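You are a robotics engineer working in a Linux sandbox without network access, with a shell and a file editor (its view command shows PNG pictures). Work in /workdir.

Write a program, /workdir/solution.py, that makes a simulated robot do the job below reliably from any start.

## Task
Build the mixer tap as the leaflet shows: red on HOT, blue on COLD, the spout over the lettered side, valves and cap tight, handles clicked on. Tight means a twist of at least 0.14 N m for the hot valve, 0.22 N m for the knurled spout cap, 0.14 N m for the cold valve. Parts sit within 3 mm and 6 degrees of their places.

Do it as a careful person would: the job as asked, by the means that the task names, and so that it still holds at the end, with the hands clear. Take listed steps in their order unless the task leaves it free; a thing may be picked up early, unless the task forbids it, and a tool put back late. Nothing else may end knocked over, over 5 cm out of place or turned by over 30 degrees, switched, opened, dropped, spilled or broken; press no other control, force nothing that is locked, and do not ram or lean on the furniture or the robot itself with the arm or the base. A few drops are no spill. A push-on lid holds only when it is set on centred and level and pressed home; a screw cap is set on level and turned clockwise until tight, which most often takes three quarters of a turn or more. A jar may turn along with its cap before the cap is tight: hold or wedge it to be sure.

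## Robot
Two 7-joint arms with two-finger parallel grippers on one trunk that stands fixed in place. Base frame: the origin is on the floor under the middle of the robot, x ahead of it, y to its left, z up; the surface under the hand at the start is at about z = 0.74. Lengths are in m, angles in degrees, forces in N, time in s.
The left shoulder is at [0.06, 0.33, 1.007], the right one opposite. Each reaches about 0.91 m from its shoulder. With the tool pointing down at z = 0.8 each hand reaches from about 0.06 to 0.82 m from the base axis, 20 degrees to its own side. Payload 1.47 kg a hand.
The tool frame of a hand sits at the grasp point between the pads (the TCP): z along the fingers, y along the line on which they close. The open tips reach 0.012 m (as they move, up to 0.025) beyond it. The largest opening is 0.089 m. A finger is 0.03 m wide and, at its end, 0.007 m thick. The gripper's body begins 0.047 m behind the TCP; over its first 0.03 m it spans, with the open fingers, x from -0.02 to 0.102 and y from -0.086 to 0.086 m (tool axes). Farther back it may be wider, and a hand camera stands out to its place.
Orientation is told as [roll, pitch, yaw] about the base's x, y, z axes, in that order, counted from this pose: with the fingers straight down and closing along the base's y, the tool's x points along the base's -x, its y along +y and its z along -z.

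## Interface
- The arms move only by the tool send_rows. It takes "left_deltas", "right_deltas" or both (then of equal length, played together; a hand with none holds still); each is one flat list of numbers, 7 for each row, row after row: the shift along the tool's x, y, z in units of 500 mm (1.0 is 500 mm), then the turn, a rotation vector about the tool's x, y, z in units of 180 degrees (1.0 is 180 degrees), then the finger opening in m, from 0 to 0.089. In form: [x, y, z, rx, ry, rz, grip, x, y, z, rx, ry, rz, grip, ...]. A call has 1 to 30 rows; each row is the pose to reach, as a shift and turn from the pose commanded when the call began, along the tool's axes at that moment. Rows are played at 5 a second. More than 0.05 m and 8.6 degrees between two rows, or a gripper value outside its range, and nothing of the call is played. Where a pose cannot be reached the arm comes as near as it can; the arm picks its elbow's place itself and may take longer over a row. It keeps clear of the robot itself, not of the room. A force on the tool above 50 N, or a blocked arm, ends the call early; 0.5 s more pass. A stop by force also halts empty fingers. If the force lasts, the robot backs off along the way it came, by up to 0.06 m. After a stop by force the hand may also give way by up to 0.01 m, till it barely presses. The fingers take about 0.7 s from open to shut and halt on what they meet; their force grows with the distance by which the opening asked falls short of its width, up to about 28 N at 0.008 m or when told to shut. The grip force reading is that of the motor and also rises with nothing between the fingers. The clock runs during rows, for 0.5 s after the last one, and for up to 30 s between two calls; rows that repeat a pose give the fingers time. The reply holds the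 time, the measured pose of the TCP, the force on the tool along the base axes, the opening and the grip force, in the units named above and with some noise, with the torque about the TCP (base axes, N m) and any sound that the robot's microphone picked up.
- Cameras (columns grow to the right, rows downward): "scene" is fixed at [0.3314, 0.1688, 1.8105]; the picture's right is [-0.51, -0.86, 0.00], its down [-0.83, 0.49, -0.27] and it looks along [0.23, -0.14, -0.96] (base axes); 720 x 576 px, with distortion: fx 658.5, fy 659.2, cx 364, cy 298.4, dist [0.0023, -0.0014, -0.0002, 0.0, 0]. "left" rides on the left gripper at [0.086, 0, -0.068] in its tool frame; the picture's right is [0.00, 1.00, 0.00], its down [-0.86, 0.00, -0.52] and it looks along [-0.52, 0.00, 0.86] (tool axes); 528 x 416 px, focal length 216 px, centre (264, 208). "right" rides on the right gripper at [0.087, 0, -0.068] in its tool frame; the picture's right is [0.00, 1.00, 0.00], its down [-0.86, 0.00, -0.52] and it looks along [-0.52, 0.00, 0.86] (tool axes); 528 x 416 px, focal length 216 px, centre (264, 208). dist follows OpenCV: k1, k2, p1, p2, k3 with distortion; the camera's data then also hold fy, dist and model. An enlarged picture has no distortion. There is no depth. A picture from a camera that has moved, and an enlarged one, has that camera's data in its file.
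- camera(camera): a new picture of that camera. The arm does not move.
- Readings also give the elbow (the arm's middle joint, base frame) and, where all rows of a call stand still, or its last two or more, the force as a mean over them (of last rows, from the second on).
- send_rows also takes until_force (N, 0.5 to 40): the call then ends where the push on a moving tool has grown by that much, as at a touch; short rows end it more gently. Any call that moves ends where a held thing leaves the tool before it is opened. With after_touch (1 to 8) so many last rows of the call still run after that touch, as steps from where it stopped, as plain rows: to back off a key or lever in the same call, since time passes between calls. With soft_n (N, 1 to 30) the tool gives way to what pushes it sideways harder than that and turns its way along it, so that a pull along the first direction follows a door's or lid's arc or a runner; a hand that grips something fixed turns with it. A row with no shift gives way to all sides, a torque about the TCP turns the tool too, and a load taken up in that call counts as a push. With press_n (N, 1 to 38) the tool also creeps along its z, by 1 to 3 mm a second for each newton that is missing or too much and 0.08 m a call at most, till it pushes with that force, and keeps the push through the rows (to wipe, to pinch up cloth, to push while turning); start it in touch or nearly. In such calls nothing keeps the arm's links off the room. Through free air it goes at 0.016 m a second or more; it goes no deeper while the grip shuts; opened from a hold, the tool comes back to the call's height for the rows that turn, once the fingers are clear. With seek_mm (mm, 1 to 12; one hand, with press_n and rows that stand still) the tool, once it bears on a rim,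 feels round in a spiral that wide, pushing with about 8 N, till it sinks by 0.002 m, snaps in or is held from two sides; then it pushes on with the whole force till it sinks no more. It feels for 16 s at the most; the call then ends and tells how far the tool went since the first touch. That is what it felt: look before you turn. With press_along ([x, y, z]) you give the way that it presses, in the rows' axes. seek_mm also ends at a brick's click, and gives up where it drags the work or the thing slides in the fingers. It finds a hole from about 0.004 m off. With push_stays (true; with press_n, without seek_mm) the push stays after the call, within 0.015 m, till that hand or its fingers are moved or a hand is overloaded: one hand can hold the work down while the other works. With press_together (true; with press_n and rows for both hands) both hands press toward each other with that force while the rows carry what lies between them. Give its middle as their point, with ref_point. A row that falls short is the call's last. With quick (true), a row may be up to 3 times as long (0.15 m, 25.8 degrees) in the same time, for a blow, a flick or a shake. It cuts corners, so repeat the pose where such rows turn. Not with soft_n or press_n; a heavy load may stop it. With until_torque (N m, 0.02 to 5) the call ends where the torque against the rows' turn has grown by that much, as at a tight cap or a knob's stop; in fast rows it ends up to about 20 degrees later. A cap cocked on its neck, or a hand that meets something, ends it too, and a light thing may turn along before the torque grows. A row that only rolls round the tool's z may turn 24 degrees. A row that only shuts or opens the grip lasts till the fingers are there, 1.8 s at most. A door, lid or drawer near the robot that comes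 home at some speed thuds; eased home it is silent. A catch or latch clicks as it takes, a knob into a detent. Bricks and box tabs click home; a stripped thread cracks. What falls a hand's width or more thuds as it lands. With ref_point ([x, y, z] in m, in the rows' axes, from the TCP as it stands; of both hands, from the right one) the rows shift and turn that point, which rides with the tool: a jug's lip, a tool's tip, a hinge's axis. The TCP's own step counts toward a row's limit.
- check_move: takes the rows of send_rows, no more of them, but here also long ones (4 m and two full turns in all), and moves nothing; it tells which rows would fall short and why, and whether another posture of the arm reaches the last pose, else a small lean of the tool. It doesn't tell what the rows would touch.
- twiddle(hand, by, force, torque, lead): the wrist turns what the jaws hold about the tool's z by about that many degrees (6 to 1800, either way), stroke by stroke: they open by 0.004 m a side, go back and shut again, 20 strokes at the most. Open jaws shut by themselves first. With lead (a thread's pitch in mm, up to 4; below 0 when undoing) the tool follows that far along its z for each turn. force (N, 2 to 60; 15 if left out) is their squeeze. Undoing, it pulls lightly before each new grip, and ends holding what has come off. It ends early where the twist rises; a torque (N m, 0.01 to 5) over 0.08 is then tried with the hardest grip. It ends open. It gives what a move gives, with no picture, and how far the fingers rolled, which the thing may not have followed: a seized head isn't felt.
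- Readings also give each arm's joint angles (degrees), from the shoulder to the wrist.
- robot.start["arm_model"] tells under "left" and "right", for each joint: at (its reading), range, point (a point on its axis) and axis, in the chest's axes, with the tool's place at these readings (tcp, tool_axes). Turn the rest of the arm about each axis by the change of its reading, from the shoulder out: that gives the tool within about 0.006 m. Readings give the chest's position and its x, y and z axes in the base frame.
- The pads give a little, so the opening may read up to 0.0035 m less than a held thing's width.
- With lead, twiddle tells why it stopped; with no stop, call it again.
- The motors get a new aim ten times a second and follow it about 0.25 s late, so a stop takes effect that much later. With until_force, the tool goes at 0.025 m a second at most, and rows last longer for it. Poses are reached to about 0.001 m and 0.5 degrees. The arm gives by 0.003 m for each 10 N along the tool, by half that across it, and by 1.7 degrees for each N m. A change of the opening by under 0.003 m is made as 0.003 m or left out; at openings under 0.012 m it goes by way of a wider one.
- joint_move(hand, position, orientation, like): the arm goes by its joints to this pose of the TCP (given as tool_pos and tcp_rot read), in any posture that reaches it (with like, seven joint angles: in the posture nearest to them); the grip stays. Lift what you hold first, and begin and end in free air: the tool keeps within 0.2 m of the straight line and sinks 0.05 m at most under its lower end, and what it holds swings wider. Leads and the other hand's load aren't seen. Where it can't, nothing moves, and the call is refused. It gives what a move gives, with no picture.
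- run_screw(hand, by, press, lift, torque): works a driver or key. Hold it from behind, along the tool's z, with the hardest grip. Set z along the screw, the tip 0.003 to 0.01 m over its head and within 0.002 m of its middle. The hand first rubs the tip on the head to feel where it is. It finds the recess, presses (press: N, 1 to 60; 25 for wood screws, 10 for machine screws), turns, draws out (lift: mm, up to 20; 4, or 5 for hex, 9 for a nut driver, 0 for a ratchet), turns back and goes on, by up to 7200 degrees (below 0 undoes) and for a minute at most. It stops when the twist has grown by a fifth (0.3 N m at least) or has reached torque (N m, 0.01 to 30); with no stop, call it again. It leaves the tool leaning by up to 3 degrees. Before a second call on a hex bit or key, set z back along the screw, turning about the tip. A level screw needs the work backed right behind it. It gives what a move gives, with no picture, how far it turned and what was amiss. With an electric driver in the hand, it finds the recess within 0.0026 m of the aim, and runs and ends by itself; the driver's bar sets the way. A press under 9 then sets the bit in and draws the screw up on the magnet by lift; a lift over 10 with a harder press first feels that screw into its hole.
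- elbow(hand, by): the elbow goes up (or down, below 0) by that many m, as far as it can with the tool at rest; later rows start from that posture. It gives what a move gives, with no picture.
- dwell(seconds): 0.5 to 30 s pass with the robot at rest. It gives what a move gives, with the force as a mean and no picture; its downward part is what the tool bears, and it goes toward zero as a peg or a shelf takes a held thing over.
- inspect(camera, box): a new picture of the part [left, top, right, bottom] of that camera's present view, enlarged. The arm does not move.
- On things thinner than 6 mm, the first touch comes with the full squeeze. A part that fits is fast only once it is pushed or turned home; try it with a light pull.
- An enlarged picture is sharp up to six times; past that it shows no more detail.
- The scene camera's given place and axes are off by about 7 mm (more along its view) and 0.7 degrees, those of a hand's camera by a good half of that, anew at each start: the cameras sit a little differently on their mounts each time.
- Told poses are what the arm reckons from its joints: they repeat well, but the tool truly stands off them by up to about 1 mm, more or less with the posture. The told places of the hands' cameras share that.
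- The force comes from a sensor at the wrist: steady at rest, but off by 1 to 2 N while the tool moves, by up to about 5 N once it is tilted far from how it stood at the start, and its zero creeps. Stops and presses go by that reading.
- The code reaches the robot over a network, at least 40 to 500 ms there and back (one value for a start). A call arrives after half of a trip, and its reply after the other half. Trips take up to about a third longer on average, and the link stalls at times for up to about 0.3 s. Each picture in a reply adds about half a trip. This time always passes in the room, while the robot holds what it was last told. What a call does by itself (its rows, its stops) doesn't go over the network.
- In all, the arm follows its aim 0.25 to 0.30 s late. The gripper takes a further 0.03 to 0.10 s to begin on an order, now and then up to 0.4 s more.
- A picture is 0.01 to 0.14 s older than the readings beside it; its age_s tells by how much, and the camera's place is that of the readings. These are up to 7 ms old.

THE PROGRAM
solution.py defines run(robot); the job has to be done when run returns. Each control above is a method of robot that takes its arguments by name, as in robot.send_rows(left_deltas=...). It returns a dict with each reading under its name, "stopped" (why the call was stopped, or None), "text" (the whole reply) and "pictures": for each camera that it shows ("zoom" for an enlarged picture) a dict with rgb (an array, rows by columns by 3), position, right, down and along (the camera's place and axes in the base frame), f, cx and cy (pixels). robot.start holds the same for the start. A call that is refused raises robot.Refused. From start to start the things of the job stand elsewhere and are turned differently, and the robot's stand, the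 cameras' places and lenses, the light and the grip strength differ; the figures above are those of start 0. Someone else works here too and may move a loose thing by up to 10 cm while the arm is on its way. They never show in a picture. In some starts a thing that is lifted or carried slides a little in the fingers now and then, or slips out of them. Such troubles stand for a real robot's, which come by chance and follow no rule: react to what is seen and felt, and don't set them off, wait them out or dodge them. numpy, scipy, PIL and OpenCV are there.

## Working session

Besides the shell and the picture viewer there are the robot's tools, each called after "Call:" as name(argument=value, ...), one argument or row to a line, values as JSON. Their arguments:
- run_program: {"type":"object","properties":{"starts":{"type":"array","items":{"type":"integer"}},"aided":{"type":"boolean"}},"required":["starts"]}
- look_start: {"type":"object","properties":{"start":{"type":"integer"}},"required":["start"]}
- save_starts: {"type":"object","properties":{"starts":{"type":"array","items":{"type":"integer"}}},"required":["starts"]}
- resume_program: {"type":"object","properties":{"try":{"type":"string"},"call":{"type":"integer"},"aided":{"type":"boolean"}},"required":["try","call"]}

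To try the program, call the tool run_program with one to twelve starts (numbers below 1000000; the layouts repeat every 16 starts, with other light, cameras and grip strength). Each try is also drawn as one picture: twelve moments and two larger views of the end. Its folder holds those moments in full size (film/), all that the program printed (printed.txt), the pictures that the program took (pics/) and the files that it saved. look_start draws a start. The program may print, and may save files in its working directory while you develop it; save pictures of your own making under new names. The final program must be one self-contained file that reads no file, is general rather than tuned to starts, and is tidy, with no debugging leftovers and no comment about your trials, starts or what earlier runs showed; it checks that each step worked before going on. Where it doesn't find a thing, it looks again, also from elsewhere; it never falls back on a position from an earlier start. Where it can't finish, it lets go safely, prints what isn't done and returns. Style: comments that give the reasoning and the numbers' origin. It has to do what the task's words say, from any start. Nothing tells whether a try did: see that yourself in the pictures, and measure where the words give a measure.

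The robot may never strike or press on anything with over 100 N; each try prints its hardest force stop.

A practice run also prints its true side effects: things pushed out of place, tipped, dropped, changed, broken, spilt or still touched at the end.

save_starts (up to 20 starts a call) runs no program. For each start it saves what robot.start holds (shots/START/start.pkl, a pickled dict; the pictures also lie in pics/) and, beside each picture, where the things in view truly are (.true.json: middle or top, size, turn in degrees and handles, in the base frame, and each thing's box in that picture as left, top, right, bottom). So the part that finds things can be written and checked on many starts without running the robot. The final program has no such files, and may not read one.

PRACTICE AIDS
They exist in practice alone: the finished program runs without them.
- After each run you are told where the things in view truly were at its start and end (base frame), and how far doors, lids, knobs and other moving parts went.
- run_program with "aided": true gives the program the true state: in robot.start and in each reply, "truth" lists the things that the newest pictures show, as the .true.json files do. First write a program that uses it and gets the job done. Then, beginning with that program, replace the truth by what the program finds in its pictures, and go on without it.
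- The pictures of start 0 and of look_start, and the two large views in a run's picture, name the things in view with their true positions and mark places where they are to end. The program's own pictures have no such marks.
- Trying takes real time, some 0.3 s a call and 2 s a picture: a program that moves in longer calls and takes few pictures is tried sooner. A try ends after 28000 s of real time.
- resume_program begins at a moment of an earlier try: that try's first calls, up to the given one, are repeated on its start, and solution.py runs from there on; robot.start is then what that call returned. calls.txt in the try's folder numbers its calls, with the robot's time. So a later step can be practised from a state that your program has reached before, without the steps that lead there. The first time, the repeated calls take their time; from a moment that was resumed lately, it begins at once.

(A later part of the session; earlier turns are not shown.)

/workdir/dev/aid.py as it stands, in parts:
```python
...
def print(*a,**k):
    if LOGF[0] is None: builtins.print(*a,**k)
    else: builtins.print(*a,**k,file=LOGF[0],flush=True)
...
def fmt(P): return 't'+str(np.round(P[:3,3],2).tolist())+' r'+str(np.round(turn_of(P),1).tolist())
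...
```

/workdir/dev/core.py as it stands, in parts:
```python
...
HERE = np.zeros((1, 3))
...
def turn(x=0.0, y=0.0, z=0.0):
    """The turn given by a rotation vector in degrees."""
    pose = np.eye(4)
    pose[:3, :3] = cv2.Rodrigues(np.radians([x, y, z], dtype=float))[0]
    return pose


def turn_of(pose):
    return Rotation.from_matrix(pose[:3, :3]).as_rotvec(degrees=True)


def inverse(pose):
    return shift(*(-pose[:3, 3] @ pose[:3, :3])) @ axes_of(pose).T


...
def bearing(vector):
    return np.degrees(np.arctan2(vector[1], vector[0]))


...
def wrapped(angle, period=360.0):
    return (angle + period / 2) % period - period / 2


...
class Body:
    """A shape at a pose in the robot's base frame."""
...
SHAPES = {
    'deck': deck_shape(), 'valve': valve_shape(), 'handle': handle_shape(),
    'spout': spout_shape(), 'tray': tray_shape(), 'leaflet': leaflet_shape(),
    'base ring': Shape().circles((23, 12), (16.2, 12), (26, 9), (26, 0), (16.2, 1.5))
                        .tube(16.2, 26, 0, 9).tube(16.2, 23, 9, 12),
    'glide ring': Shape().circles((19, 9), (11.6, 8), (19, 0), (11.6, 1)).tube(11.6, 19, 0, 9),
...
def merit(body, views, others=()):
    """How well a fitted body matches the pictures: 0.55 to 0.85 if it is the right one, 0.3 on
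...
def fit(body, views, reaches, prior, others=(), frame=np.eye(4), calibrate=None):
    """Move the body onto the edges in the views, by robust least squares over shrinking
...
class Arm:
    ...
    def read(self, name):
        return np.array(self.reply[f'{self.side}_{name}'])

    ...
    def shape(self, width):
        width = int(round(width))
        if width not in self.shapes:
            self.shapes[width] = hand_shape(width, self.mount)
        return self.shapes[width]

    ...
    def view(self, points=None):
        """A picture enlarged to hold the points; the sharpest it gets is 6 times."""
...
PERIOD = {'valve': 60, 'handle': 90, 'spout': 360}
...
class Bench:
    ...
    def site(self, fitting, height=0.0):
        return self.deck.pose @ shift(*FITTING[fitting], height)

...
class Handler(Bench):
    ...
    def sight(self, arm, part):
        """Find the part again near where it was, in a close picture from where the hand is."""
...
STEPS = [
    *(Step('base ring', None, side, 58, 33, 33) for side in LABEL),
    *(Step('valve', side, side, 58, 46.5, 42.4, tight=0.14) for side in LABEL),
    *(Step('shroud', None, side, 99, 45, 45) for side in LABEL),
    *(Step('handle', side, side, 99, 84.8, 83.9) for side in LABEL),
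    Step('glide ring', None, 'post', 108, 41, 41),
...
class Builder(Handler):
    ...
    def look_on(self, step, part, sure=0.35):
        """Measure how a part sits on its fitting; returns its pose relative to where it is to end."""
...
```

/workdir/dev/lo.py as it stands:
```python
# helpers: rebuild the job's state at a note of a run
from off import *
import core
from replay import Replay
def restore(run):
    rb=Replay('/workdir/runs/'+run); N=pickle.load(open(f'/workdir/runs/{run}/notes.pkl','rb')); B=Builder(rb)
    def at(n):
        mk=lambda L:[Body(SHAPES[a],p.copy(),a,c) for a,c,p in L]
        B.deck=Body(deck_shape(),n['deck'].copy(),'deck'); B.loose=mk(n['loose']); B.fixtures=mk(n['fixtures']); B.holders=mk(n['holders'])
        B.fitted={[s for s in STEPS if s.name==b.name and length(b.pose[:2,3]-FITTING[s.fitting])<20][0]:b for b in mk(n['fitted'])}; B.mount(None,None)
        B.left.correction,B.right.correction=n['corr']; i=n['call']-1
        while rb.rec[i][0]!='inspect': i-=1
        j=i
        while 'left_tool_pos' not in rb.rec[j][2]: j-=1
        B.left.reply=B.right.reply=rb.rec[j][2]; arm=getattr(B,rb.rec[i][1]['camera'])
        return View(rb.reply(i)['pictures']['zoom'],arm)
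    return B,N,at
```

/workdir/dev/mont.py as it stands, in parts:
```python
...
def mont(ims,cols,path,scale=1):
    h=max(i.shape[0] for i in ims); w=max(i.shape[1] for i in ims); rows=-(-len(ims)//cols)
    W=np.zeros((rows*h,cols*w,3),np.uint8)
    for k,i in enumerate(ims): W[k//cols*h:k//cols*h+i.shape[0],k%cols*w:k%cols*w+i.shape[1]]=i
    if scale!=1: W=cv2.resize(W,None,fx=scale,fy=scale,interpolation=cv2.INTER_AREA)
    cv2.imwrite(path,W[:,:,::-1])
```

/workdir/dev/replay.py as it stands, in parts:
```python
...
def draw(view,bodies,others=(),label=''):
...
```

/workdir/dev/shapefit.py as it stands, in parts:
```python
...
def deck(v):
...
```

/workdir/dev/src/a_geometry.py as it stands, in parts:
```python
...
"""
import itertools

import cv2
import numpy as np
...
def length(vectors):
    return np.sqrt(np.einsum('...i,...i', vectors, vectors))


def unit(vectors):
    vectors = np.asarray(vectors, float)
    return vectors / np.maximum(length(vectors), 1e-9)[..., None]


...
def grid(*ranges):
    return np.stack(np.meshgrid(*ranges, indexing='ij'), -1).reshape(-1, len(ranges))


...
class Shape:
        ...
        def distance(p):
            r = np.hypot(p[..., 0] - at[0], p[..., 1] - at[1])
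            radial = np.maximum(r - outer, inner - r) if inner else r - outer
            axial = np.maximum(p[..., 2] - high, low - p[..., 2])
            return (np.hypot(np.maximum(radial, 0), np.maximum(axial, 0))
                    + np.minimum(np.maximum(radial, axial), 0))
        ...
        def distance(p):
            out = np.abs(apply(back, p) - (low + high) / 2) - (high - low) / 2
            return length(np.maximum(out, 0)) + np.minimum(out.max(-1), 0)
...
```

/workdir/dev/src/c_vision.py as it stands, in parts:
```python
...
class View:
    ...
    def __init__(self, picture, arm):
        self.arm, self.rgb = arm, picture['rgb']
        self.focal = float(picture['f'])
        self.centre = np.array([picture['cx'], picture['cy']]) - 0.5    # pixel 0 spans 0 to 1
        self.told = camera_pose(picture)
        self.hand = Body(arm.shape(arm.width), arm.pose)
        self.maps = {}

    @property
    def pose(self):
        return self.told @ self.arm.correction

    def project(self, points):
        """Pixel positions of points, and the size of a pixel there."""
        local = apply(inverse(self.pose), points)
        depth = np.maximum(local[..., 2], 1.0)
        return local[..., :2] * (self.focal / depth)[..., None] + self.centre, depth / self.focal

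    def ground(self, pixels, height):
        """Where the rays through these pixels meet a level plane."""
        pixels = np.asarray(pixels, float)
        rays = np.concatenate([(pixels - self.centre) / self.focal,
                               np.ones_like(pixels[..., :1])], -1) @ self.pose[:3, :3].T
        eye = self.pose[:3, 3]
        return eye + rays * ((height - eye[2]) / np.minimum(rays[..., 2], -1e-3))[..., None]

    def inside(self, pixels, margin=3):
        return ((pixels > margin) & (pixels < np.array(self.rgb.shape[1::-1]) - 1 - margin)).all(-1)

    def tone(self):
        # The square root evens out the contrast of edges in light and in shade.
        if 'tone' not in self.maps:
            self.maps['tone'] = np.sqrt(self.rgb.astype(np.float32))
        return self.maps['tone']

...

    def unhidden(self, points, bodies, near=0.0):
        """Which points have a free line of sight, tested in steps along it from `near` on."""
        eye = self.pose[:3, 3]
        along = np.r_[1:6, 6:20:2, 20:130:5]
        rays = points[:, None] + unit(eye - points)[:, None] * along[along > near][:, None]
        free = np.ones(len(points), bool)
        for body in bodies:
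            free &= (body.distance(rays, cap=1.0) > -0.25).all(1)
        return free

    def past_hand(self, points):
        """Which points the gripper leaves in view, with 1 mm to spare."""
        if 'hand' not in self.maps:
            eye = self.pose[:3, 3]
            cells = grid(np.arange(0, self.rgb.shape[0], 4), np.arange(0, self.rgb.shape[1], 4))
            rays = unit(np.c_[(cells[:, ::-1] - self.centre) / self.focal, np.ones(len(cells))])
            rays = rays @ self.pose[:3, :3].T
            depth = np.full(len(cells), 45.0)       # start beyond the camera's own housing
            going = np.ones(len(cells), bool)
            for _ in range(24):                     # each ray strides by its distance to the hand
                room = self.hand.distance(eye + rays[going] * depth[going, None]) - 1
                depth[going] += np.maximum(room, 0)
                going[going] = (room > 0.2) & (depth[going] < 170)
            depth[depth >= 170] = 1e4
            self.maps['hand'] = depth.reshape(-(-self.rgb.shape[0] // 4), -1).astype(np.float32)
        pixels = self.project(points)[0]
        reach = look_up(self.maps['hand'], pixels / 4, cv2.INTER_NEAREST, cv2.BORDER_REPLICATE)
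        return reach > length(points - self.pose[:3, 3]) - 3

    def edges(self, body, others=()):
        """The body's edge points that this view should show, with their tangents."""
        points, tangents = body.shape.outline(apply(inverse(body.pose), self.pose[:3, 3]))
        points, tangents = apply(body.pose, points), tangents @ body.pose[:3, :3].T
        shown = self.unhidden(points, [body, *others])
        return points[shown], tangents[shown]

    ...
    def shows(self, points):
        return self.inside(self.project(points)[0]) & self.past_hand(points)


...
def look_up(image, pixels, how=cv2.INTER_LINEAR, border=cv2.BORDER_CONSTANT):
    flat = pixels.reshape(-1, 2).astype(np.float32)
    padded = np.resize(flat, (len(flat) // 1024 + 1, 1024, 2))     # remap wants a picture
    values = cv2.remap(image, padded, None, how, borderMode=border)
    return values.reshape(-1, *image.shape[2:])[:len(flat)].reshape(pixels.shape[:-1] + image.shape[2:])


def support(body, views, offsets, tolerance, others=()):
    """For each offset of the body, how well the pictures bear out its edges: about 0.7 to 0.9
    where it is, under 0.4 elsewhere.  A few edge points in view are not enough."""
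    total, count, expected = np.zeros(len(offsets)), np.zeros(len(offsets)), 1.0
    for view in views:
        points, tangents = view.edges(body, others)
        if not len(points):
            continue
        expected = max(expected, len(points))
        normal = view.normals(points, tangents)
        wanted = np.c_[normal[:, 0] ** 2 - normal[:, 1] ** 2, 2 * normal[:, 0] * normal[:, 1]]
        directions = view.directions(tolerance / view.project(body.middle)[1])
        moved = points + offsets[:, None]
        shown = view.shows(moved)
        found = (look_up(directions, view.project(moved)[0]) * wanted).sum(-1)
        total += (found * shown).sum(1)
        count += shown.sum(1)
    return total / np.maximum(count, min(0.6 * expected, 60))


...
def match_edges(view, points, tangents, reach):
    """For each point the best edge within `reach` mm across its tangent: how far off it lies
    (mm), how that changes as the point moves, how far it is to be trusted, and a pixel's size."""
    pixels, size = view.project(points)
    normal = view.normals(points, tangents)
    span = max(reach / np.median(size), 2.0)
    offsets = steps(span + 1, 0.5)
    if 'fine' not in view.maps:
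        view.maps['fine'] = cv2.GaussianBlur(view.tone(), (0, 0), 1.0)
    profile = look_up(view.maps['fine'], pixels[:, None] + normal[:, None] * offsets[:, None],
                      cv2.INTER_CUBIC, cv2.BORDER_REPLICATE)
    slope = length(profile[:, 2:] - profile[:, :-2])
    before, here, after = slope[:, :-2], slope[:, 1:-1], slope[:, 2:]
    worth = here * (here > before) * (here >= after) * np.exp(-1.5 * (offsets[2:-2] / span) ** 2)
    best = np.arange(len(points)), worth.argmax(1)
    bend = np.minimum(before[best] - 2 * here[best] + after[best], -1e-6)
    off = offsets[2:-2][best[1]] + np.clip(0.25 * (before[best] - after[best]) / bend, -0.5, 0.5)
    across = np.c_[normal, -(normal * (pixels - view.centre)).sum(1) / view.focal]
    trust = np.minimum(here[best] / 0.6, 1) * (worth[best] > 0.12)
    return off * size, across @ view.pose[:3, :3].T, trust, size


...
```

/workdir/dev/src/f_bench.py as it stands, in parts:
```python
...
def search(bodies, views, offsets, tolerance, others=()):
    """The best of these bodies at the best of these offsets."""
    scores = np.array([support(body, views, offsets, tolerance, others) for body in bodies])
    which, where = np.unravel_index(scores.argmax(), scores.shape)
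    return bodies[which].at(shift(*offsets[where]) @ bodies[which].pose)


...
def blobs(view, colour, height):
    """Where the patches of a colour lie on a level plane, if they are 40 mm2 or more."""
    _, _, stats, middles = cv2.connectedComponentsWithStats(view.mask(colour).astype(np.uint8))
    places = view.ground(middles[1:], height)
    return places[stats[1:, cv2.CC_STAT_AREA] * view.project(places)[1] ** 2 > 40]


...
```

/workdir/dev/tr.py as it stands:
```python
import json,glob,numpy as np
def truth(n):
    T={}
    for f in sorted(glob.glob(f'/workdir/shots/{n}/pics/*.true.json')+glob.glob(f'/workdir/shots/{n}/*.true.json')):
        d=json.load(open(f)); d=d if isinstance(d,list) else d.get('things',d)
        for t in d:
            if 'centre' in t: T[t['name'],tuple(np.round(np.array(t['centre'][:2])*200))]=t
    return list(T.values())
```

```bash
cd /workdir; for s in 5 11 14; do echo == $s; grep -n -E "spout|swivel" runs/016_start$s/log.txt | cut -c1-190 | head -40; done; cat dev/t5.py | head -50
```

```text
== 5
201:==== spout on the post #352 t=713.0
202:plan left spout None 0 0.0 
203:plan left spout None 0 0.0 
204:plan right spout None 0 0.46 (18, 7.0, [0.0, 0.0], [409.0, -136.0])
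205:   sight #356 spout t[0.78, 0.19, 0.0] r[0.0, 0.0, -0.3] 0.73  
208:   in_hand #361 spout t[0.99, -0.08, 0.55] r[0.2, -0.2, -0.7] 0.71  
210:plan left spout None 0 0.56 (18, 7.0, [-11.0, 0.0], [624.0, 149.0])
211:   sight #368 spout t[1.41, 1.94, -0.27] r[-1.0, -0.9, -0.1] 0.65  
214:   in_hand #373 spout t[-0.61, 0.1, 0.64] r[-1.2, 0.4, -1.0] 0.68  
218:   look_on #378 spout t[-1.13, -10.79, -1.13] r[-0.0, 1.7, -11.8] 0.61  => t[0.06, 0.72, 0.76] r[1.3, 1.6, -100.4]
222:   look_on #385 spout t[-1.08, -10.95, 0.19] r[0.6, -0.5, -11.7] 0.62  => t[0.48, 0.45, 0.52] r[1.2, 1.0, -100.5]
223:spout on the post: the spout is not over the lettered side.
225:   look_on #389 spout t[0.25, 2.1, -0.3] r[0.2, 1.9, 2.0] 0.69  => t[-0.06, 0.81, 1.52] r[1.6, 1.4, -87.9]
227:   look_on #390 spout t[0.17, 0.24, -0.47] r[0.1, -0.1, -0.0] 0.7  => t[0.19, 0.7, 0.97] r[1.7, 1.2, -87.9]
260:==== spout on the post #441 t=932.6
262:   look_on #445 spout t[-0.37, -0.04, 0.42] r[-0.0, -0.2, -0.6] 0.63  => t[0.27, 0.58, 0.28] r[-0.1, -0.1, -90.6]
264:   look_on #446 spout t[-0.02, -0.06, 0.29] r[0.1, 0.1, 0.0] 0.63  => t[0.22, 0.62, 0.63] r[0.0, -0.2, -90.6]
== 11
190:==== spout on the post #339 t=684.1
191:plan left spout None 0 0.0 
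192:plan left spout None 0 0.0 
193:plan right spout None 0 0.73 (18, 7.0, [-0.0, 0.0], [450.0, 136.0])
194:   sight #343 spout t[0.91, 1.4, 0.0] r[-0.0, 0.0, -0.4] 0.7  
197:   in_hand #348 spout t[-0.28, 0.95, 0.99] r[0.3, -0.8, 0.6] 0.67  
199:plan left spout None 0 0.6 (18, 7.0, [11.0, -0.0], [660.0, 221.0])
200:   sight #355 spout t[-0.21, -0.24, -0.1] r[-1.3, -0.3, -0.7] 0.62  
203:   in_hand #360 spout t[0.54, -0.2, 0.62] r[-0.6, 0.3, -0.5] 0.7  
207:   look_on #365 spout t[-0.65, -14.12, -1.36] r[0.0, 1.8, -15.2] 0.66  => t[0.13, 0.62, 0.71] r[1.5, 1.7, -103.9]
209:spout on the post: the fingers met something beside the spout.
211:   look_on #371 spout t[0.26, -0.0, -1.3] r[0.2, 2.3, -0.0] 0.73  => t[-0.05, 0.82, 0.87] r[1.9, 1.7, -90.0]
213:   look_on #372 spout t[-0.01, -0.02, 0.01] r[0.0, 0.0, -0.0] 0.74  => t[-0.03, 0.84, 0.9] r[2.0, 1.6, -90.0]
261:==== spout on the post #441 t=923.3
263:   look_on #445 spout t[-0.64, -1.56, 0.58] r[0.2, -0.2, -1.9] 0.7  => t[0.39, 0.63, 0.41] r[0.0, -0.3, -91.9]
265:   look_on #446 spout t[0.1, 0.02, 0.06] r[-0.1, 0.1, -0.1] 0.68  => t[0.42, 0.6, 0.55] r[-0.0, -0.2, -91.9]
== 14
217:==== spout on the post #394 t=835.0
218:plan left spout None 0 0.0 
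219:plan left spout None 0 0.0 
220:plan right spout None 0 0.71 (18, 7.0, [-0.0, -0.0], [463.0, -133.0])
221:   sight #398 spout t[0.61, -0.62, -0.0] r[0.0, -0.0, -0.1] 0.68  
225:spout on the post: the right arm stopped in row 24 (right hand): the held thing left the tool; the commanded pose is now the measured one.
227:   look_on #408 spout t[-0.0, 0.0, -0.0] r[0.0, 0.0, 0.0] 0.25 FAIL 
229:plan left spout None 0 0.4 (18, 7.0, [-10.0, -8.0], [625.0, 57.0])
230:   sight #450 spout t[0.98, -0.38, 0.93] r[0.4, -0.9, -0.2] 0.67  
233:   in_hand #455 spout t[-0.92, 0.39, 0.68] r[-0.4, -0.4, 0.0] 0.62  
237:   look_on #460 spout t[0.47, 8.2, -1.45] r[0.3, 2.0, 8.5] 0.6  => t[-0.07, 0.62, 0.07] r[1.5, 1.6, -80.0]
241:   look_on #467 spout t[-0.61, 7.62, 0.36] r[-0.4, -0.1, 8.1] 0.63  => t[0.29, 0.75, 0.47] r[1.7, 1.5, -80.5]
242:spout on the post: the spout is not over the lettered side.
244:plan left spout None -35 0.0 
245:plan right spout None -35 0.0 
246:plan left spout None 0 0.0 
247:plan right spout None 0 0.0 
248:spout on the post: no way to grip the spout.
250:   look_on #511 spout t[0.19, 0.69, -1.79] r[-0.1, 2.3, 1.0] 0.67  => t[0.32, 0.72, 0.37] r[1.7, 1.8, -89.1]
252:   look_on #512 spout t[0.05, 0.18, -0.28] r[0.1, 0.0, 0.0] 0.67  => t[0.47, 0.68, 0.13] r[1.8, 1.8, -89.1]
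283:==== spout on the post #561 t=1231.8
285:   look_on #565 spout t[-1.06, -1.58, -0.55] r[-0.0, -0.2, -1.5] 0.64  => t[0.92, 0.22, -0.74] r[-0.2, -0.2, -91.4]
287:   look_on #566 spout t[-0.14, -0.14, 0.35] r[0.0, 0.1, 0.1] 0.64  => t[0.76, 0.36, -0.33] r[-0.1, -0.1, -91.4]
from off import *
import core
from replay import Replay
from tr import truth
exec(open('/workdir/dev/aid.py').read().split('def truth_bodies')[1].join(['def truth_bodies','']).split('def run')[0])
run=sys.argv[1]; n=int(run.split('start')[1])%16
rb=Replay('/workdir/runs/'+run); B=Builder(rb); A={'left':B.left,'right':B.right}
V=[]; last=rb.start
def mk(side,reply,pic): A[side].reply=reply; return View(pic,A[side])
for i,(nm,k,r) in enumerate(rb.rec):
    if 'left_tool_pos' in r: last=r
    for c,p in (rb.reply(i)['pictures'] if r.get('pictures') else {}).items():
        if k['camera']!='scene' and len(V)<54: V.append(mk(k['camera'],last,p))
if run<'011': V=V[32:42]+V[12:32]+V[42:]+V[:12]
q=iter(V)
B.photograph=lambda *a:[next(q) for _ in range(10)]
B.look_at_deck=lambda *a:[next(q) for _ in range(4)]
sc={}
_id=core.identify
def idf(*a):
    r=_id(*a); sc[id(r[1])]=r[0]; keep.append(r); return r
keep=[]; core.identify=idf
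t=time.time(); B.survey([(s.name,s.colour) for s in STEPS],(90,270))
TB=truth_bodies(truth(n)); s=f'{run} {time.time()-t:.0f}s '
for b in [B.deck]+B.loose:
    tb=min([x for x in TB if x.name==b.name],key=lambda x:length(x.middle-b.middle))
    s+=f"{b.name[:4]} {sc.get(id(b),0):.2f} {(b.middle-tb.middle).round().astype(int).tolist()}{round(b.tilt) or ''}; ".replace(', ',',')
ok=[b.middle for b in B.loose+B.holders]
print(s,len(B.loose),[b.name for b in B.holders],'false',round(max([r[0] for r in keep if r[1] and min(length(np.array(ok)-r[1].middle))>30],default=0),2))
pickle.dump([(b.name,b.colour,b.pose) for b in [B.deck]+B.fixtures+B.holders+B.loose],open(f'/workdir/dev/lay{n}.pkl','wb'))
if len(sys.argv)>2: print([(r[1].name,round(r[0],2),r[1].middle.round().tolist()) for r in keep if r[0]>.45 and r[1] not in B.loose],len(keep))
```

```bash
cd /workdir; cat dev/sn.py | head -40; cd dev; python3 sn.py 016_start5 378 385 389 445 2>&1 | tail -5
```

```text
# sn.py RUN call.. RUN call.. : draw the fitted results of the notes at these calls
from lo import *
ims=[]
for a in sys.argv[1:]:
    if not a.isdigit(): B,N,at=restore(a); continue
    ns=[n for n in N if n['call']==int(a) and n['what']!='survey']; v=at(ns[-1])
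    bs=[B.deck.at(n['after']) if n['name']=='deck' else Body(SHAPES[n['name']],n['after'],n['name']) for n in ns]
    im=draw(v,bs,bs); cv2.putText(im,f"#{a} "+' '.join(n['what']+n['ok'] for n in ns),(4,18),0,.6,(255,255,0),2); ims.append(im)
mont(ims,min(3,len(ims)),'/workdir/pics/a.png')
```

```bash
cd /workdir/dev; python3 sn.py 016_start5 378 389 016_start11 365 371 016_start14 460 511 2>&1 | tail -5
```

```text
(no output)
```

View /workdir/pics/a.png

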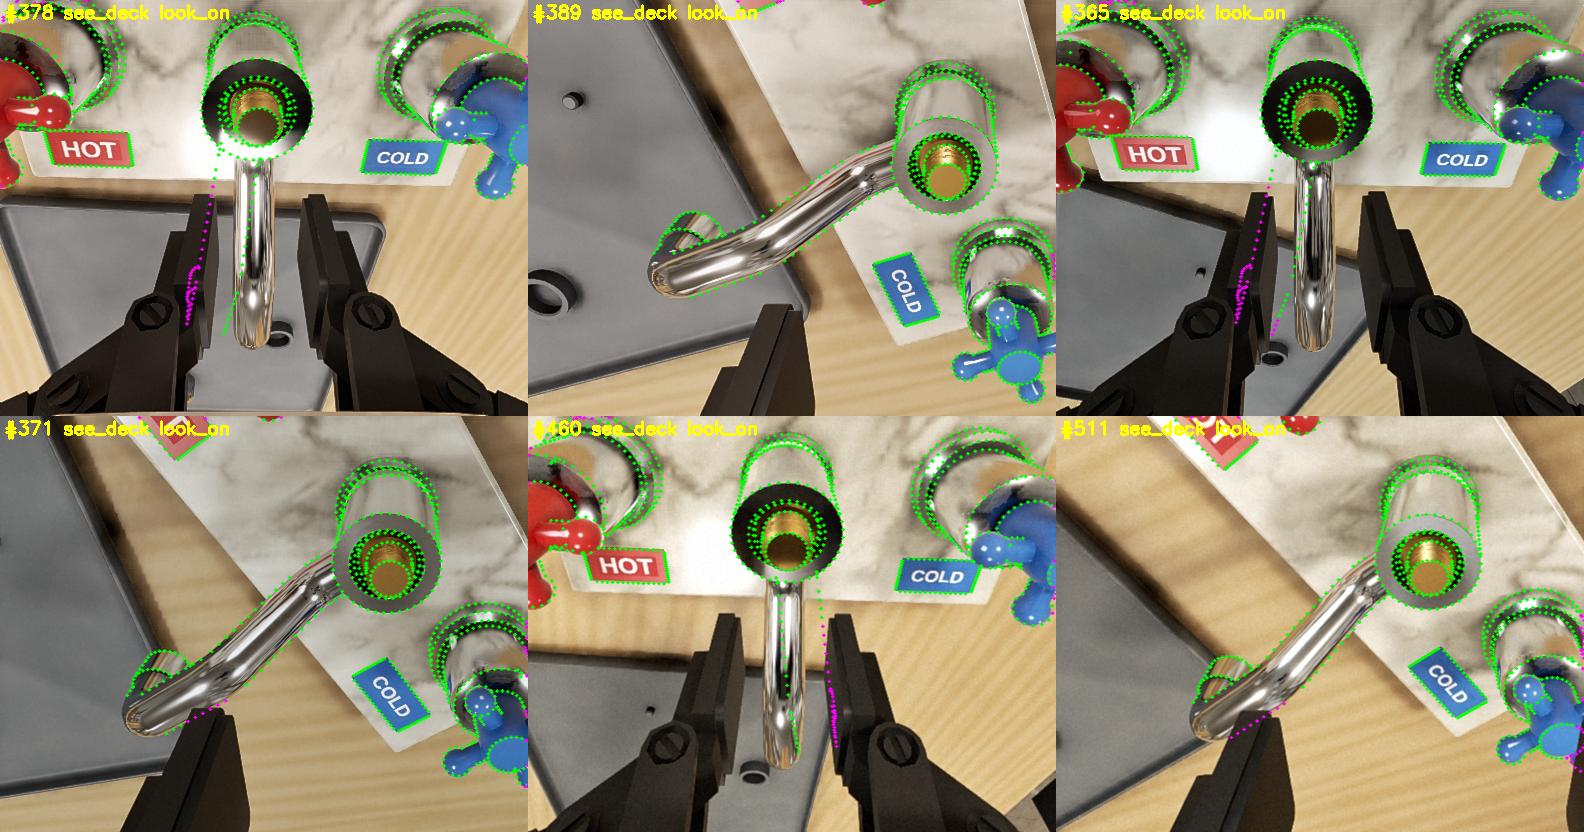

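```bash
cd /workdir/dev; cat lo.py; cat off.py | head -30; sed -i 's/B.survey(\[(s.name,s.colour) for s in STEPS\],(90,270))/B.survey([(s.name,s.colour) for s in STEPS],0)/' t5.py; echo "import resource; print('peak MB',resource.getrusage(resource.RUSAGE_SELF).ru_maxrss//1024)" >> t5.py; python3 t5.py 016_start5; free -m
```

```text
# helpers: rebuild the job's state at a note of a run
from off import *
import core
from replay import Replay
def restore(run):
    rb=Replay('/workdir/runs/'+run); N=pickle.load(open(f'/workdir/runs/{run}/notes.pkl','rb')); B=Builder(rb)
    def at(n):
        mk=lambda L:[Body(SHAPES[a],p.copy(),a,c) for a,c,p in L]
        B.deck=Body(deck_shape(),n['deck'].copy(),'deck'); B.loose=mk(n['loose']); B.fixtures=mk(n['fixtures']); B.holders=mk(n['holders'])
        B.fitted={[s for s in STEPS if s.name==b.name and length(b.pose[:2,3]-FITTING[s.fitting])<20][0]:b for b in mk(n['fitted'])}; B.mount(None,None)
        B.left.correction,B.right.correction=n['corr']; i=n['call']-1
        while rb.rec[i][0]!='inspect': i-=1
        j=i
        while 'left_tool_pos' not in rb.rec[j][2]: j-=1
        B.left.reply=B.right.reply=rb.rec[j][2]; arm=getattr(B,rb.rec[i][1]['camera'])
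        return View(rb.reply(i)['pictures']['zoom'],arm)
    return B,N,at
import sys,pickle,time
sys.path.insert(0,'/workdir/dev')
from core import *
from mont import mont
class FakeRobot:
    def __init__(s,start): s.start=start
def load_start(n): return pickle.load(open(f'/workdir/shots/{n}/start.pkl','rb'))
def mkview(arm,pic,width=89):
    pose=camera_pose(pic)@inverse(arm.mount)
    arm.reply=dict(arm.reply)
    arm.reply[arm.side+'_tool_pos']=pose[:3,3]/1000
    arm.reply[arm.side+'_tcp_rot']=Rotation.from_matrix((pose@DOWN)[:3,:3]).as_euler('xyz',degrees=True)
    arm.reply[arm.side+'_gripper_width']=width/1000
    return View(pic,arm)
def draw(view,bodies,others=(),scale=1):
    im=cv2.resize(view.rgb,None,fx=scale,fy=scale,interpolation=cv2.INTER_CUBIC) if scale!=1 else view.rgb.copy()
    im=np.ascontiguousarray(im)
    for b in bodies:
        p,t=view.edges(b,[o for o in others if o is not b])
        if not len(p): continue
        sh=view.shows(p)
        for (u,v),s in zip((view.project(p)[0]+.5)*scale-.5,sh):
            if abs(u)<3000 and abs(v)<3000: cv2.circle(im,(int(round(u*16)),int(round(v*16))),18,(0,255,0) if s else (255,0,255),-1,cv2.LINE_AA,4)
    return im
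def fmt(P): return 't'+str(np.round(P[:3,3],2))+' r'+str(np.round(turn_of(P),2))
016_start5 72s deck 0.00 [-1,2,0]; valv 0.86 [-1,2,1]89; hand 0.81 [-1,2,0]; glid 0.81 [-1,3,0]; spou 0.75 [-1,0,0]; base 0.74 [-1,2,0]; cap 0.71 [-1,3,0]; hand 0.71 [-1,0,0]; shro 0.67 [-1,2,0]; base 0.64 [0,1,0]; shro 0.61 [0,1,0]; valv 0.60 [-1,0,1]91;  11 ['peg', 'collar', 'collar'] false 0.42
peak MB 782
               total        used        free      shared  buff/cache   available
Mem:            3984         355        3518          13         334        3629
Swap:              0           0           0
```

```bash
cd /workdir/dev; cat tw.py; python3 tw.py 016_start5 016_start8 016_start11 016_start14 | cut -c1-420
```

```text
# tw.py RUN : the strokes and wind-ups of a run, compactly
import sys,re
for run in sys.argv[1:]:
    out=None
    for l in open(f'/workdir/runs/{run}/log.txt'):
        if l.startswith('===='):
            if out: print(out)
            out=(run+' '+l[5:20]) if 'valve' in l or 'cap' in l else None
        elif out and l.startswith('#'):
            T=float(re.search(r'T=\[.*?, .*?, (.*?)\]',l)[1]); yaw=float(re.search(r'r=\[.*?, .*?, (.*?)\]',l)[1])
            if 'until_torque' in l: out+=f" S{yaw:.0f}{'!' if 'stopped' in l else ''}({T*100:.0f})"
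            elif ' wind ' in l: out+=f' {T*100:.0f}'
            elif 'grip 0' in l: out+=f' g{yaw:.0f}({T*100:.0f})'
        elif out and 'look_on' in l: out+=' z'+re.search(r'=> t\[.*?, .*?, (.*?)\]',l)[1] if '=>' in l else ' FAIL'
    if out: print(out)
016_start5 red valve on HO g59(3) g48(0) z4.54 g-103(-2) S30(3) g-90(-1) S30(-1) g-90(0) S30(1) g-90(0) S30(0) g-90(-2) S149!(-11) g-91(0) 11 13 14 15 17 18 17 21 21 23 z0.48
016_start5 blue valve on C g-158(2) g-150(-1) z4.57 g-118(-4) S24(2) g-96(-4) S24(1) g-96(-2) S24(0) g-96(-2) S24(1) g-96(2) S139!(-17) g-101(-2) 15 15 16 17 18 20 22 23 z-0.14
016_start5 cap on the post g-165(-2) z3.65 g-73(-1) S27(0) g-63(-4) S27(1) g-63(1) S27(1) g-63(-5) S27(2) g-63(-7) S-81!(-21) g-65(-2) 14 11 25 12 28 41 29 41 z-0.26
016_start8 red valve on HO g42(-2) g-151(1) z4.64 g-133(0) S13(2) g-108(-1) S13(3) g-107(0) S13(3) g-107(0) S13(3) g-106(0) S127!(-12) g-112(-1) 11 13 15 15 16 15 20 21 22 23 24 z0.03
016_start8 blue valve on C g-84(-6) g-176(0) z4.5 g-118(0) S26(3) g-94(0) S26(2) g-94(0) S26(3) g-94(1) S26(2) g-94(0) S143!(-11) g-96(0) 10 12 14 14 14 17 19 17 20 23 24 24 z0.13
016_start8 cap on the post g150(-1) z4.58 g-74(0) S20(1) g-70(-2) S20(1) g-70(-3) S20(3) g-70(2) S20(5) g-70(-4) S-84!(-13) g-69(-4) 14 21 39 25 32 28 20 6 21 19 29 42 37 z-0.01
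016_start11 red valve on HO g-40(-9) g-154(1) z4.55 g-53(0) S39(3) g-81(0) S38(3) g-82(0) S38(4) g-81(2) S38(1) g-82(1) S-152!(-11) g-92(-1) 11 13 15 16 17 18 19 21 21 25 z0.06
016_start11 blue valve on C g-96(-3) g150(0) z4.49 g-68(1) S30(3) g-91(0) S30(3) g-90(1) S30(3) g-90(2) S30(3) g-90(2) S-168!(-11) g-108(0) 13 13 14 16 18 19 19 19 23 25 24 z-0.02
016_start11 cap on the post g-165(2) z4.11 g-69(0) S35(4) g-55(0) S34(-3) g-56(-2) S35(5) g-56(5) S35(3) g-55(5) S-78!(-7) g-63(-7) 21 17 38 33 21 21 24 24 13 29 33 25 31 27 31 27 28 18 11 12 S-127!(-35) g-66(7) 53 z-0.26
016_start14 red valve on HO g-127(6) g149(1) z3.59 g-123(1) S24(3) g-96(1) S23(4) g-97(3) S23(5) g-97(2) S23(3) g-97(0) S137!(-8) g-103(2) 14 14 15 16 18 18 21 23 24 25 z-0.69
016_start14 blue valve on C g-104(7) g-147(1) z4.94 g-78(3) S14(5) g-107(0) S14(3) g-106(1) S14(3) g-106(1) S14(5) g-107(0) S-177!(-7) g-117(3) 12 13 14 16 17 18 19 21 23 24 25 25 24 z0.42
016_start14 cap on the post g-165(1) z3.22 g-79(2) S19(4) g-71(0) S20(5) g-70(2) S19(1) g-71(-2) S19(-1) g-71(-3) S-88!(-22) g-72(-9) 23 18 11 48 35 39 z-0.23
```

```bash
cd /workdir/dev; cp -r src src_old3; python3 - <<'E'
import re
p='src/a_geometry.py'; s=open(p).read()
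s=s.replace("import itertools\n","import itertools\nfrom functools import cached_property, lru_cache\n"); open(p,'w').write(s)
p='src/c_vision.py'; s=open(p).read()
a=s.index("    def tone(self):"); b=s.index("    def unhidden(")
s=s[:a]+'''    @lru_cache(maxsize=8)       # a map takes some 2 MB, so only the latest ones are kept
    def tone(self, blur):
        # The square root evens out the contrast of edges in light and in shade.
        return cv2.GaussianBlur(np.sqrt(self.rgb.astype(np.float32)), (0, 0), blur)

    def directions(self, blur):
        """Edge directions as (cos, sin) of twice the angle: length 1 at a clear edge, 0 on
        plain ground.  `blur` (pixels) is how far off an edge still counts."""
        return self._directions(2 ** (round(2 * np.log2(max(blur, 0.7))) / 2))

    @lru_cache(maxsize=24)
    def _directions(self, blur):
        smooth = self.tone(max(0.6, 0.6 * blur))
        gx, gy = (cv2.Sobel(smooth, cv2.CV_32F, *order) / 8 for order in ((1, 0), (0, 1)))
        xx, yy, xy = (cv2.GaussianBlur((a * b).sum(2), (0, 0), 0.6 * blur)
                      for a, b in ((gx, gx), (gy, gy), (gx, gy)))
        # Grain and the wood's figure set the floor under which a gradient is no edge.
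        total = xx + yy + 5 * np.median(xx + yy) + (0.1 / max(1.0, 0.6 * blur)) ** 2
        return np.dstack([(xx - yy) / total, 2 * xy / total])

    @lru_cache(maxsize=16)
    def mask(self, colour):
        """1 where the picture has that colour.  The bounds keep out wood, brass and teal."""
        r, g, b = np.moveaxis(cv2.GaussianBlur(self.rgb, (0, 0), 0.8).astype(np.float32), 2, 0)
        if colour == 'red':
            found = (r > 1.6 * g + 12) & (r - g > 4 * (g - b))
        else:
            found = (b > 1.25 * r + 12) & (b - g > 0.3 * (b - r))
        return found.astype(np.uint8)

'''+s[b:]
a=s.index("    def past_hand("); b=s.index("    def edges(")
s=s[:a]+'''    @cached_property
    def hand_depth(self):
        """For every fourth pixel, how far its ray goes till it is within 1 mm of the gripper."""
        eye = self.pose[:3, 3]
        cells = grid(np.arange(0, self.rgb.shape[0], 4), np.arange(0, self.rgb.shape[1], 4))
        rays = unit(np.c_[(cells[:, ::-1] - self.centre) / self.focal, np.ones(len(cells))])
        rays = rays @ self.pose[:3, :3].T
        depth = np.full(len(cells), 45.0)       # start beyond the camera's own housing
        going = np.ones(len(cells), bool)
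        for _ in range(24):                     # each ray strides by its distance to the hand
            room = self.hand.distance(eye + rays[going] * depth[going, None]) - 1
            depth[going] += np.maximum(room, 0)
            going[going] = (room > 0.2) & (depth[going] < 170)
        depth[depth >= 170] = 1e4
        return depth.reshape(-(-self.rgb.shape[0] // 4), -1).astype(np.float32)

'''+s[b:]
s=s.replace('''        return self.inside(self.project(points)[0]) & self.past_hand(points)
''','''        """Which points are in the picture and not behind the gripper."""
        pixels = self.project(points)[0]
        reach = look_up(self.hand_depth, pixels / 4, cv2.INTER_NEAREST, cv2.BORDER_REPLICATE)
        return self.inside(pixels) & (reach > length(points - self.pose[:3, 3]) - 3)
''')
s=s.replace("        self.maps = {}\n","")
s=s.replace('''    if 'fine' not in view.maps:
        view.maps['fine'] = cv2.GaussianBlur(view.tone(), (0, 0), 1.0)
    profile = look_up(view.maps['fine'], pixels''','''    profile = look_up(view.tone(1.0), pixels''')
a=s.index("def support("); b=s.index("    total, count, expected")
s=s[:a]+'''def evidence(body, views, offsets, tolerance, others=()):
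    """For each offset of the body: the sum over its edge points of how well the pictures bear
    them out (from -1 to 1), and how many are in view; and the most that a view could show."""
'''+s[b:]
s=s.replace('''    return total / np.maximum(count, min(0.6 * expected, 60))
''','''    return total, count, expected


def support(body, views, offsets, tolerance, others=()):
    """The mean evidence at each offset: about 0.7 to 0.9 where the body is, under 0.4 elsewhere.
    A few edge points in view are not enough."""
    total, count, expected = evidence(body, views, offsets, tolerance, others)
    return total / np.maximum(count, min(0.6 * expected, 60))
''')
open(p,'w').write(s)
p='src/f_bench.py'; s=open(p).read()
s=s.replace('''    """The best of these bodies at the best of these offsets."""
    scores = np.array([support(body, views, offsets, tolerance, others) for body in bodies])
''','''    """The best of these bodies at the best of these offsets.  Each edge point in view counts
    for or against, so that a body gains nothing by hiding behind a finger."""
    found = (evidence(body, views, offsets, tolerance, others) for body in bodies)
    scores = np.array([total - 0.3 * count for total, count, _ in found])
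''')
s=s.replace("view.mask(colour).astype(np.uint8))","view.mask(colour))")
open(p,'w').write(s)
E
grep -n "maps\|past_hand" src/*.py aid*.py x4.py; cd ..; python3 dev/build.py dev/aid.py dev/aid2.py dev/x4.py; cd dev; python3 t5.py 016_start5; cat aid2.py | head -70; cat x4.py
```

```text
016_start5 60s deck 0.00 [-1,2,0]; valv 0.86 [-1,2,1]89; hand 0.81 [-1,2,0]; glid 0.81 [-1,3,0]; spou 0.75 [-1,0,0]; base 0.74 [-1,2,0]; cap 0.71 [-1,3,0]; hand 0.71 [-1,0,0]; shro 0.67 [-1,2,0]; base 0.64 [0,1,0]; shro 0.61 [0,1,0]; valv 0.60 [-1,0,1]91;  11 ['peg', 'collar', 'collar'] false 0.42
peak MB 242
# ---- development: logging
LOG=print
def spy(cls,name,after):
    f=getattr(cls,name)
    def g(*a,**k):
        r=f(*a,**k); after(r,*a,**k); return r
    setattr(cls,name,g)
def ncall(x): return len(getattr(x.robot,'log',[]))
def _send(r,arm,poses,grips=None,**o):
    if len(poses) in (4,5) and arm.grip==0 and length(turn_of(inverse(poses[0])@poses[1]))>.5 and length((poses[0]-poses[1])[:3,3])<.1: state(arm,'wind')
    elif o or r or arm.reply.get('heard') or arm.reply[arm.side+'_wrist_force'][2]>8: state(arm,str(o))
spy(Arm,'send',_send)
spy(Arm,'set_grip',lambda r,arm,w: w==0 and state(arm,f'grip {w:.0f}'))
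spy(Handler,'plan',lambda r,s,arm,part,goals,leans,*a,**k: print('plan',arm.side,part.name,part.colour,round(leans[0]),round(r.score,2), (r.hold.width,r.hold.spare,np.round(yaw_and_lean(part.pose@r.hold.pose)[1]).tolist(),r.goal[:2,3].round().tolist()) if r.arm else ''))
MERIT=[0]
_merit=merit
def merit(*a,**k):
    MERIT[0]=_merit(*a,**k); return MERIT[0]
def snapshot(s):
    f=lambda B:[(b.name,b.colour,b.pose.copy()) for b in B]
    return dict(deck=s.deck.pose.copy(),fitted=f(s.fitted.values()),loose=f(s.loose),fixtures=f(s.fixtures),holders=f(s.holders),corr=(s.left.correction,s.right.correction))
def watch(cls,name,which):
    f=getattr(cls,name)
    def g(s,*a,**k):
        b=which(s,*a); p=b.pose.copy(); ok='FAIL'; snap=snapshot(s)
        try:
            r=f(s,*a,**k); ok=''; return r
        finally:
            NOTES.append(dict(snap,what=name,call=ncall(s),name=b.name,colour=b.colour,before=p,after=b.pose.copy(),ok=ok,index=s.loose.index(b) if b in s.loose else -1))
            d=shift(*-b.shape.middle)@inverse(p)@b.pose@shift(*b.shape.middle)
            print(f'   {name} #{ncall(s)}',b.name,fmt(d),round(MERIT[0],2),ok,('=> '+fmt(r)) if not ok and name=='look_on' else '')
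    setattr(cls,name,g)
watch(Handler,'sight',lambda s,arm,part:part); watch(Handler,'in_hand',lambda s,arm,part,*a:part)
watch(Builder,'see_deck',lambda s,*a:s.deck); watch(Builder,'look_on',lambda s,step,part,*a:part)
spy(Bench,'calibrate',lambda r,s,arm: print('calibrated',arm.side,fmt(arm.correction),round(MERIT[0],2),'deck',fmt(s.deck.pose)))
spy(Bench,'survey',lambda r,s,*a: (NOTES.append(dict(snapshot(s),what='survey',call=ncall(s))),print(f'survey #{ncall(s)}',' '.join(f'{b.name[:4]}{b.hub.round().astype(int).tolist()}{round(b.tilt) or str()}'.replace(' ','') for b in s.fixtures+s.holders+s.loose))))
_install=Builder.install
def _inst(s,step,*a,**k):
    print(f'==== {step} #{ncall(s)} t={s.left.reply["t"]}'); s.robot.dump(); return _install(s,step,*a,**k)
Builder.install=_inst
_go=go
def go(robot):
    jobs=[]; init=Builder.__init__
    def keep(s,r): init(s,r); jobs.append(s)
    Builder.__init__=keep
    _go(robot)
    job=jobs[0]; builtins.print(len(job.fitted),'fitted')
```

```bash
cd /workdir/dev; cat > rg.py <<'E'
# rg.py RUN.. : redo the look_on and sight notes with the present code; print those that differ
from lo import *
for run in sys.argv[1:]:
    B,N,at=restore(run); k=0
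    for n in N:
        if n['what'] not in('look_on','sight'): continue
        v=at(n); v.arm.view=lambda *a:v
        part=B.loose[n['index']] if n['index']>=0 else Body(SHAPES[n['name']],n['before'].copy(),n['name'],n['colour'])
        part.pose=n['before'].copy(); ok=''
        try:
            if n['what']=='sight': B.sight(v.arm,part); r=None
            else:
                st=min([s for s in STEPS if s.name==part.name],key=lambda s:length((B.site(s.fitting)-part.pose)[:2,3])); r=B.look_on(st,part)
        except Trouble as t: ok='FAIL'; r=None
        d=inverse(n['after'])@part.pose; k+=1
        tw=turn_of(d); tw[2]=wrapped(tw[2],PERIOD.get(part.name,1e-6))
        if ok!=n['ok'] or length(part.hub-part.at(n['after']).hub)>.5 or length(tw)>1.5 or (part.name=='spout' and r is not None): print(run,n['call'],n['what'],part.name,n['ok'],'->',ok,fmt(r if r is not None else d))
    print(run,k,'notes')
E
(python3 rg.py 016_start5 016_start8 013_start2 > /tmp/a.txt 2>&1 &) ; python3 rg.py 016_start11 016_start14 013_start4; sleep 5; cat /tmp/a.txt
```

```text
016_start11 365 look_on spout  ->  t[0.06 0.6  0.94] r[  1.48   1.34 -88.87]
016_start11 371 look_on spout  ->  t[-0.05  0.82  0.87] r[  1.93   1.66 -89.97]
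016_start11 372 look_on spout  ->  t[-0.03  0.84  0.9 ] r[  1.99   1.64 -89.96]
016_start11 445 look_on spout  ->  t[0.39 0.63 0.41] r[ 3.000e-02 -3.200e-01 -9.188e+01]
016_start11 446 look_on spout  ->  t[0.42 0.6  0.55] r[ -0.    -0.15 -91.9 ]
016_start11 35 notes
016_start14 460 look_on spout  ->  t[-0.07  0.61 -0.14] r[  1.66   1.88 -88.99]
016_start14 467 look_on spout  ->  t[0.32 0.69 0.38] r[  1.53   1.64 -89.19]
016_start14 511 look_on spout  ->  t[0.32 0.72 0.37] r[  1.74   1.82 -89.06]
016_start14 512 look_on spout  ->  t[0.47 0.68 0.13] r[  1.83   1.79 -89.06]
016_start14 565 look_on spout  ->  t[ 0.92  0.22 -0.74] r[ -0.16  -0.16 -91.44]
016_start14 566 look_on spout  ->  t[ 0.76  0.36 -0.33] r[ -0.11  -0.12 -91.38]
016_start14 39 notes
013_start4 555 look_on spout  ->  t[ 1.000e-02 -9.300e-01  1.565e+01] r[  1.42   1.62 -99.15]
013_start4 559 look_on spout FAIL ->  t[-0.3  -0.72 17.02] r[  1.78   0.44 -28.11]
013_start4 601 look_on spout  ->  t[-0.31 -0.37 17.03] r[  2.22   0.69 -28.16]
013_start4 602 look_on spout  ->  t[-0.38 -0.84 17.06] r[  1.66   0.57 -28.81]
013_start4 606 look_on spout FAIL ->  t[-0.2  -0.43 16.85] r[  2.19   0.58 -28.48]
013_start4 648 look_on spout FAIL ->  t[-0.17 -0.24 16.77] r[  2.32   0.7  -28.45]
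013_start4 690 look_on spout FAIL ->  t[-0.29 -0.58 17.19] r[  2.01   0.43 -27.91]
013_start4 42 notes
016_start5 378 look_on spout  ->  t[0.06 0.72 0.76] r[   1.31    1.62 -100.42]
016_start5 385 look_on spout  ->  t[0.48 0.45 0.52] r[   1.22    1.03 -100.54]
016_start5 389 look_on spout  ->  t[-0.06  0.81  1.52] r[  1.62   1.39 -87.89]
016_start5 390 look_on spout  ->  t[0.19 0.7  0.97] r[  1.66   1.23 -87.9 ]
016_start5 445 look_on spout  ->  t[0.27 0.58 0.28] r[ -0.12  -0.12 -90.57]
016_start5 446 look_on spout  ->  t[0.22 0.62 0.63] r[ 1.000e-02 -1.500e-01 -9.055e+01]
016_start5 37 notes
016_start8 439 look_on spout  ->  t[0.04 0.7  0.81] r[  1.44   1.57 -99.48]
016_start8 446 look_on spout  ->  t[ 0.75 -0.36 -0.02] r[ 5.20e-01 -7.00e-02 -8.88e+01]
016_start8 506 look_on spout  ->  t[ 0.86  0.3  -0.57] r[ 5.000e-02 -1.500e-01 -9.053e+01]
016_start8 507 look_on spout  ->  t[ 0.92  0.22 -0.88] r[  0.21  -0.29 -90.52]
016_start8 37 notes
013_start2 395 look_on spout  ->  t[0.1  0.57 0.7 ] r[  1.81   1.25 -78.52]
013_start2 31 notes
```

```bash
cd /workdir/dev; cat > t6.py <<'E'
from lo import *
ims=[]
for run,call in (('016_start5',378),('016_start8',439),('013_start2',395)):
    B,N,at=restore(run); n=[n for n in N if n['call']==call and n['what']=='look_on'][0]; v=at(n)
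    B.deck.pose=[m for m in N if m['call']==call and m['what']=='see_deck'][0]['after']
    part=Body(SHAPES['spout'],B.site('post',50),'spout')
    out=''
    for y in range(-105,-72,2):
        t,c,_=evidence(part.at(part.pose@turn(z=y)),[v],HERE,1.2,[B.deck]); out+=f' {y}:{t[0]:.0f}/{c[0]:.0f}'
    print(run,out, 'before',bearing((inverse(part.pose)@n['before'])[:3,0]).round(1))
    b=fit(part.at(part.pose@turn(z=-88.5)),[v],(2,1.5,1,.7),(0.7, 0.7, 3, 1, 1, 20),[B.deck]); print(fmt(inverse(part.pose)@b.pose),merit(b,[v],[B.deck]))
    ims.append(draw(v,[b],[B.deck],2)[:,300:800])
mont(ims,3,'/workdir/pics/a.png')
E
python3 t6.py
```

```text
016_start5  -105:72/151 -103:74/153 -101:76/157 -99:76/157 -97:75/159 -95:72/160 -93:73/162 -91:72/188 -89:84/186 -87:73/183 -85:74/179 -83:75/173 -81:74/161 -79:75/160 -77:73/157 -75:71/157 -73:71/158 before -88.7
t[0.1  0.82 0.54] r[  1.71   1.58 -88.66] 0.6297271950782024
016_start8  -105:83/154 -103:84/156 -101:86/156 -99:92/157 -97:89/159 -95:89/163 -93:88/183 -91:85/190 -89:96/185 -87:92/185 -85:89/178 -83:85/175 -81:88/161 -79:85/157 -77:85/158 -75:83/155 -73:80/156 before -88.5
t[0.11 0.85 0.47] r[  1.97   1.6  -88.49] 0.6604238659167865
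013_start2  -105:86/159 -103:89/159 -101:93/162 -99:92/163 -97:93/166 -95:91/178 -93:89/179 -91:92/178 -89:96/182 -87:85/188 -85:92/166 -83:91/160 -81:92/159 -79:92/158 -77:91/159 -75:88/159 -73:84/150 before -90.0
t[0.19 0.58 0.72] r[  1.82   1.35 -89.47] 0.6893626986661119
```

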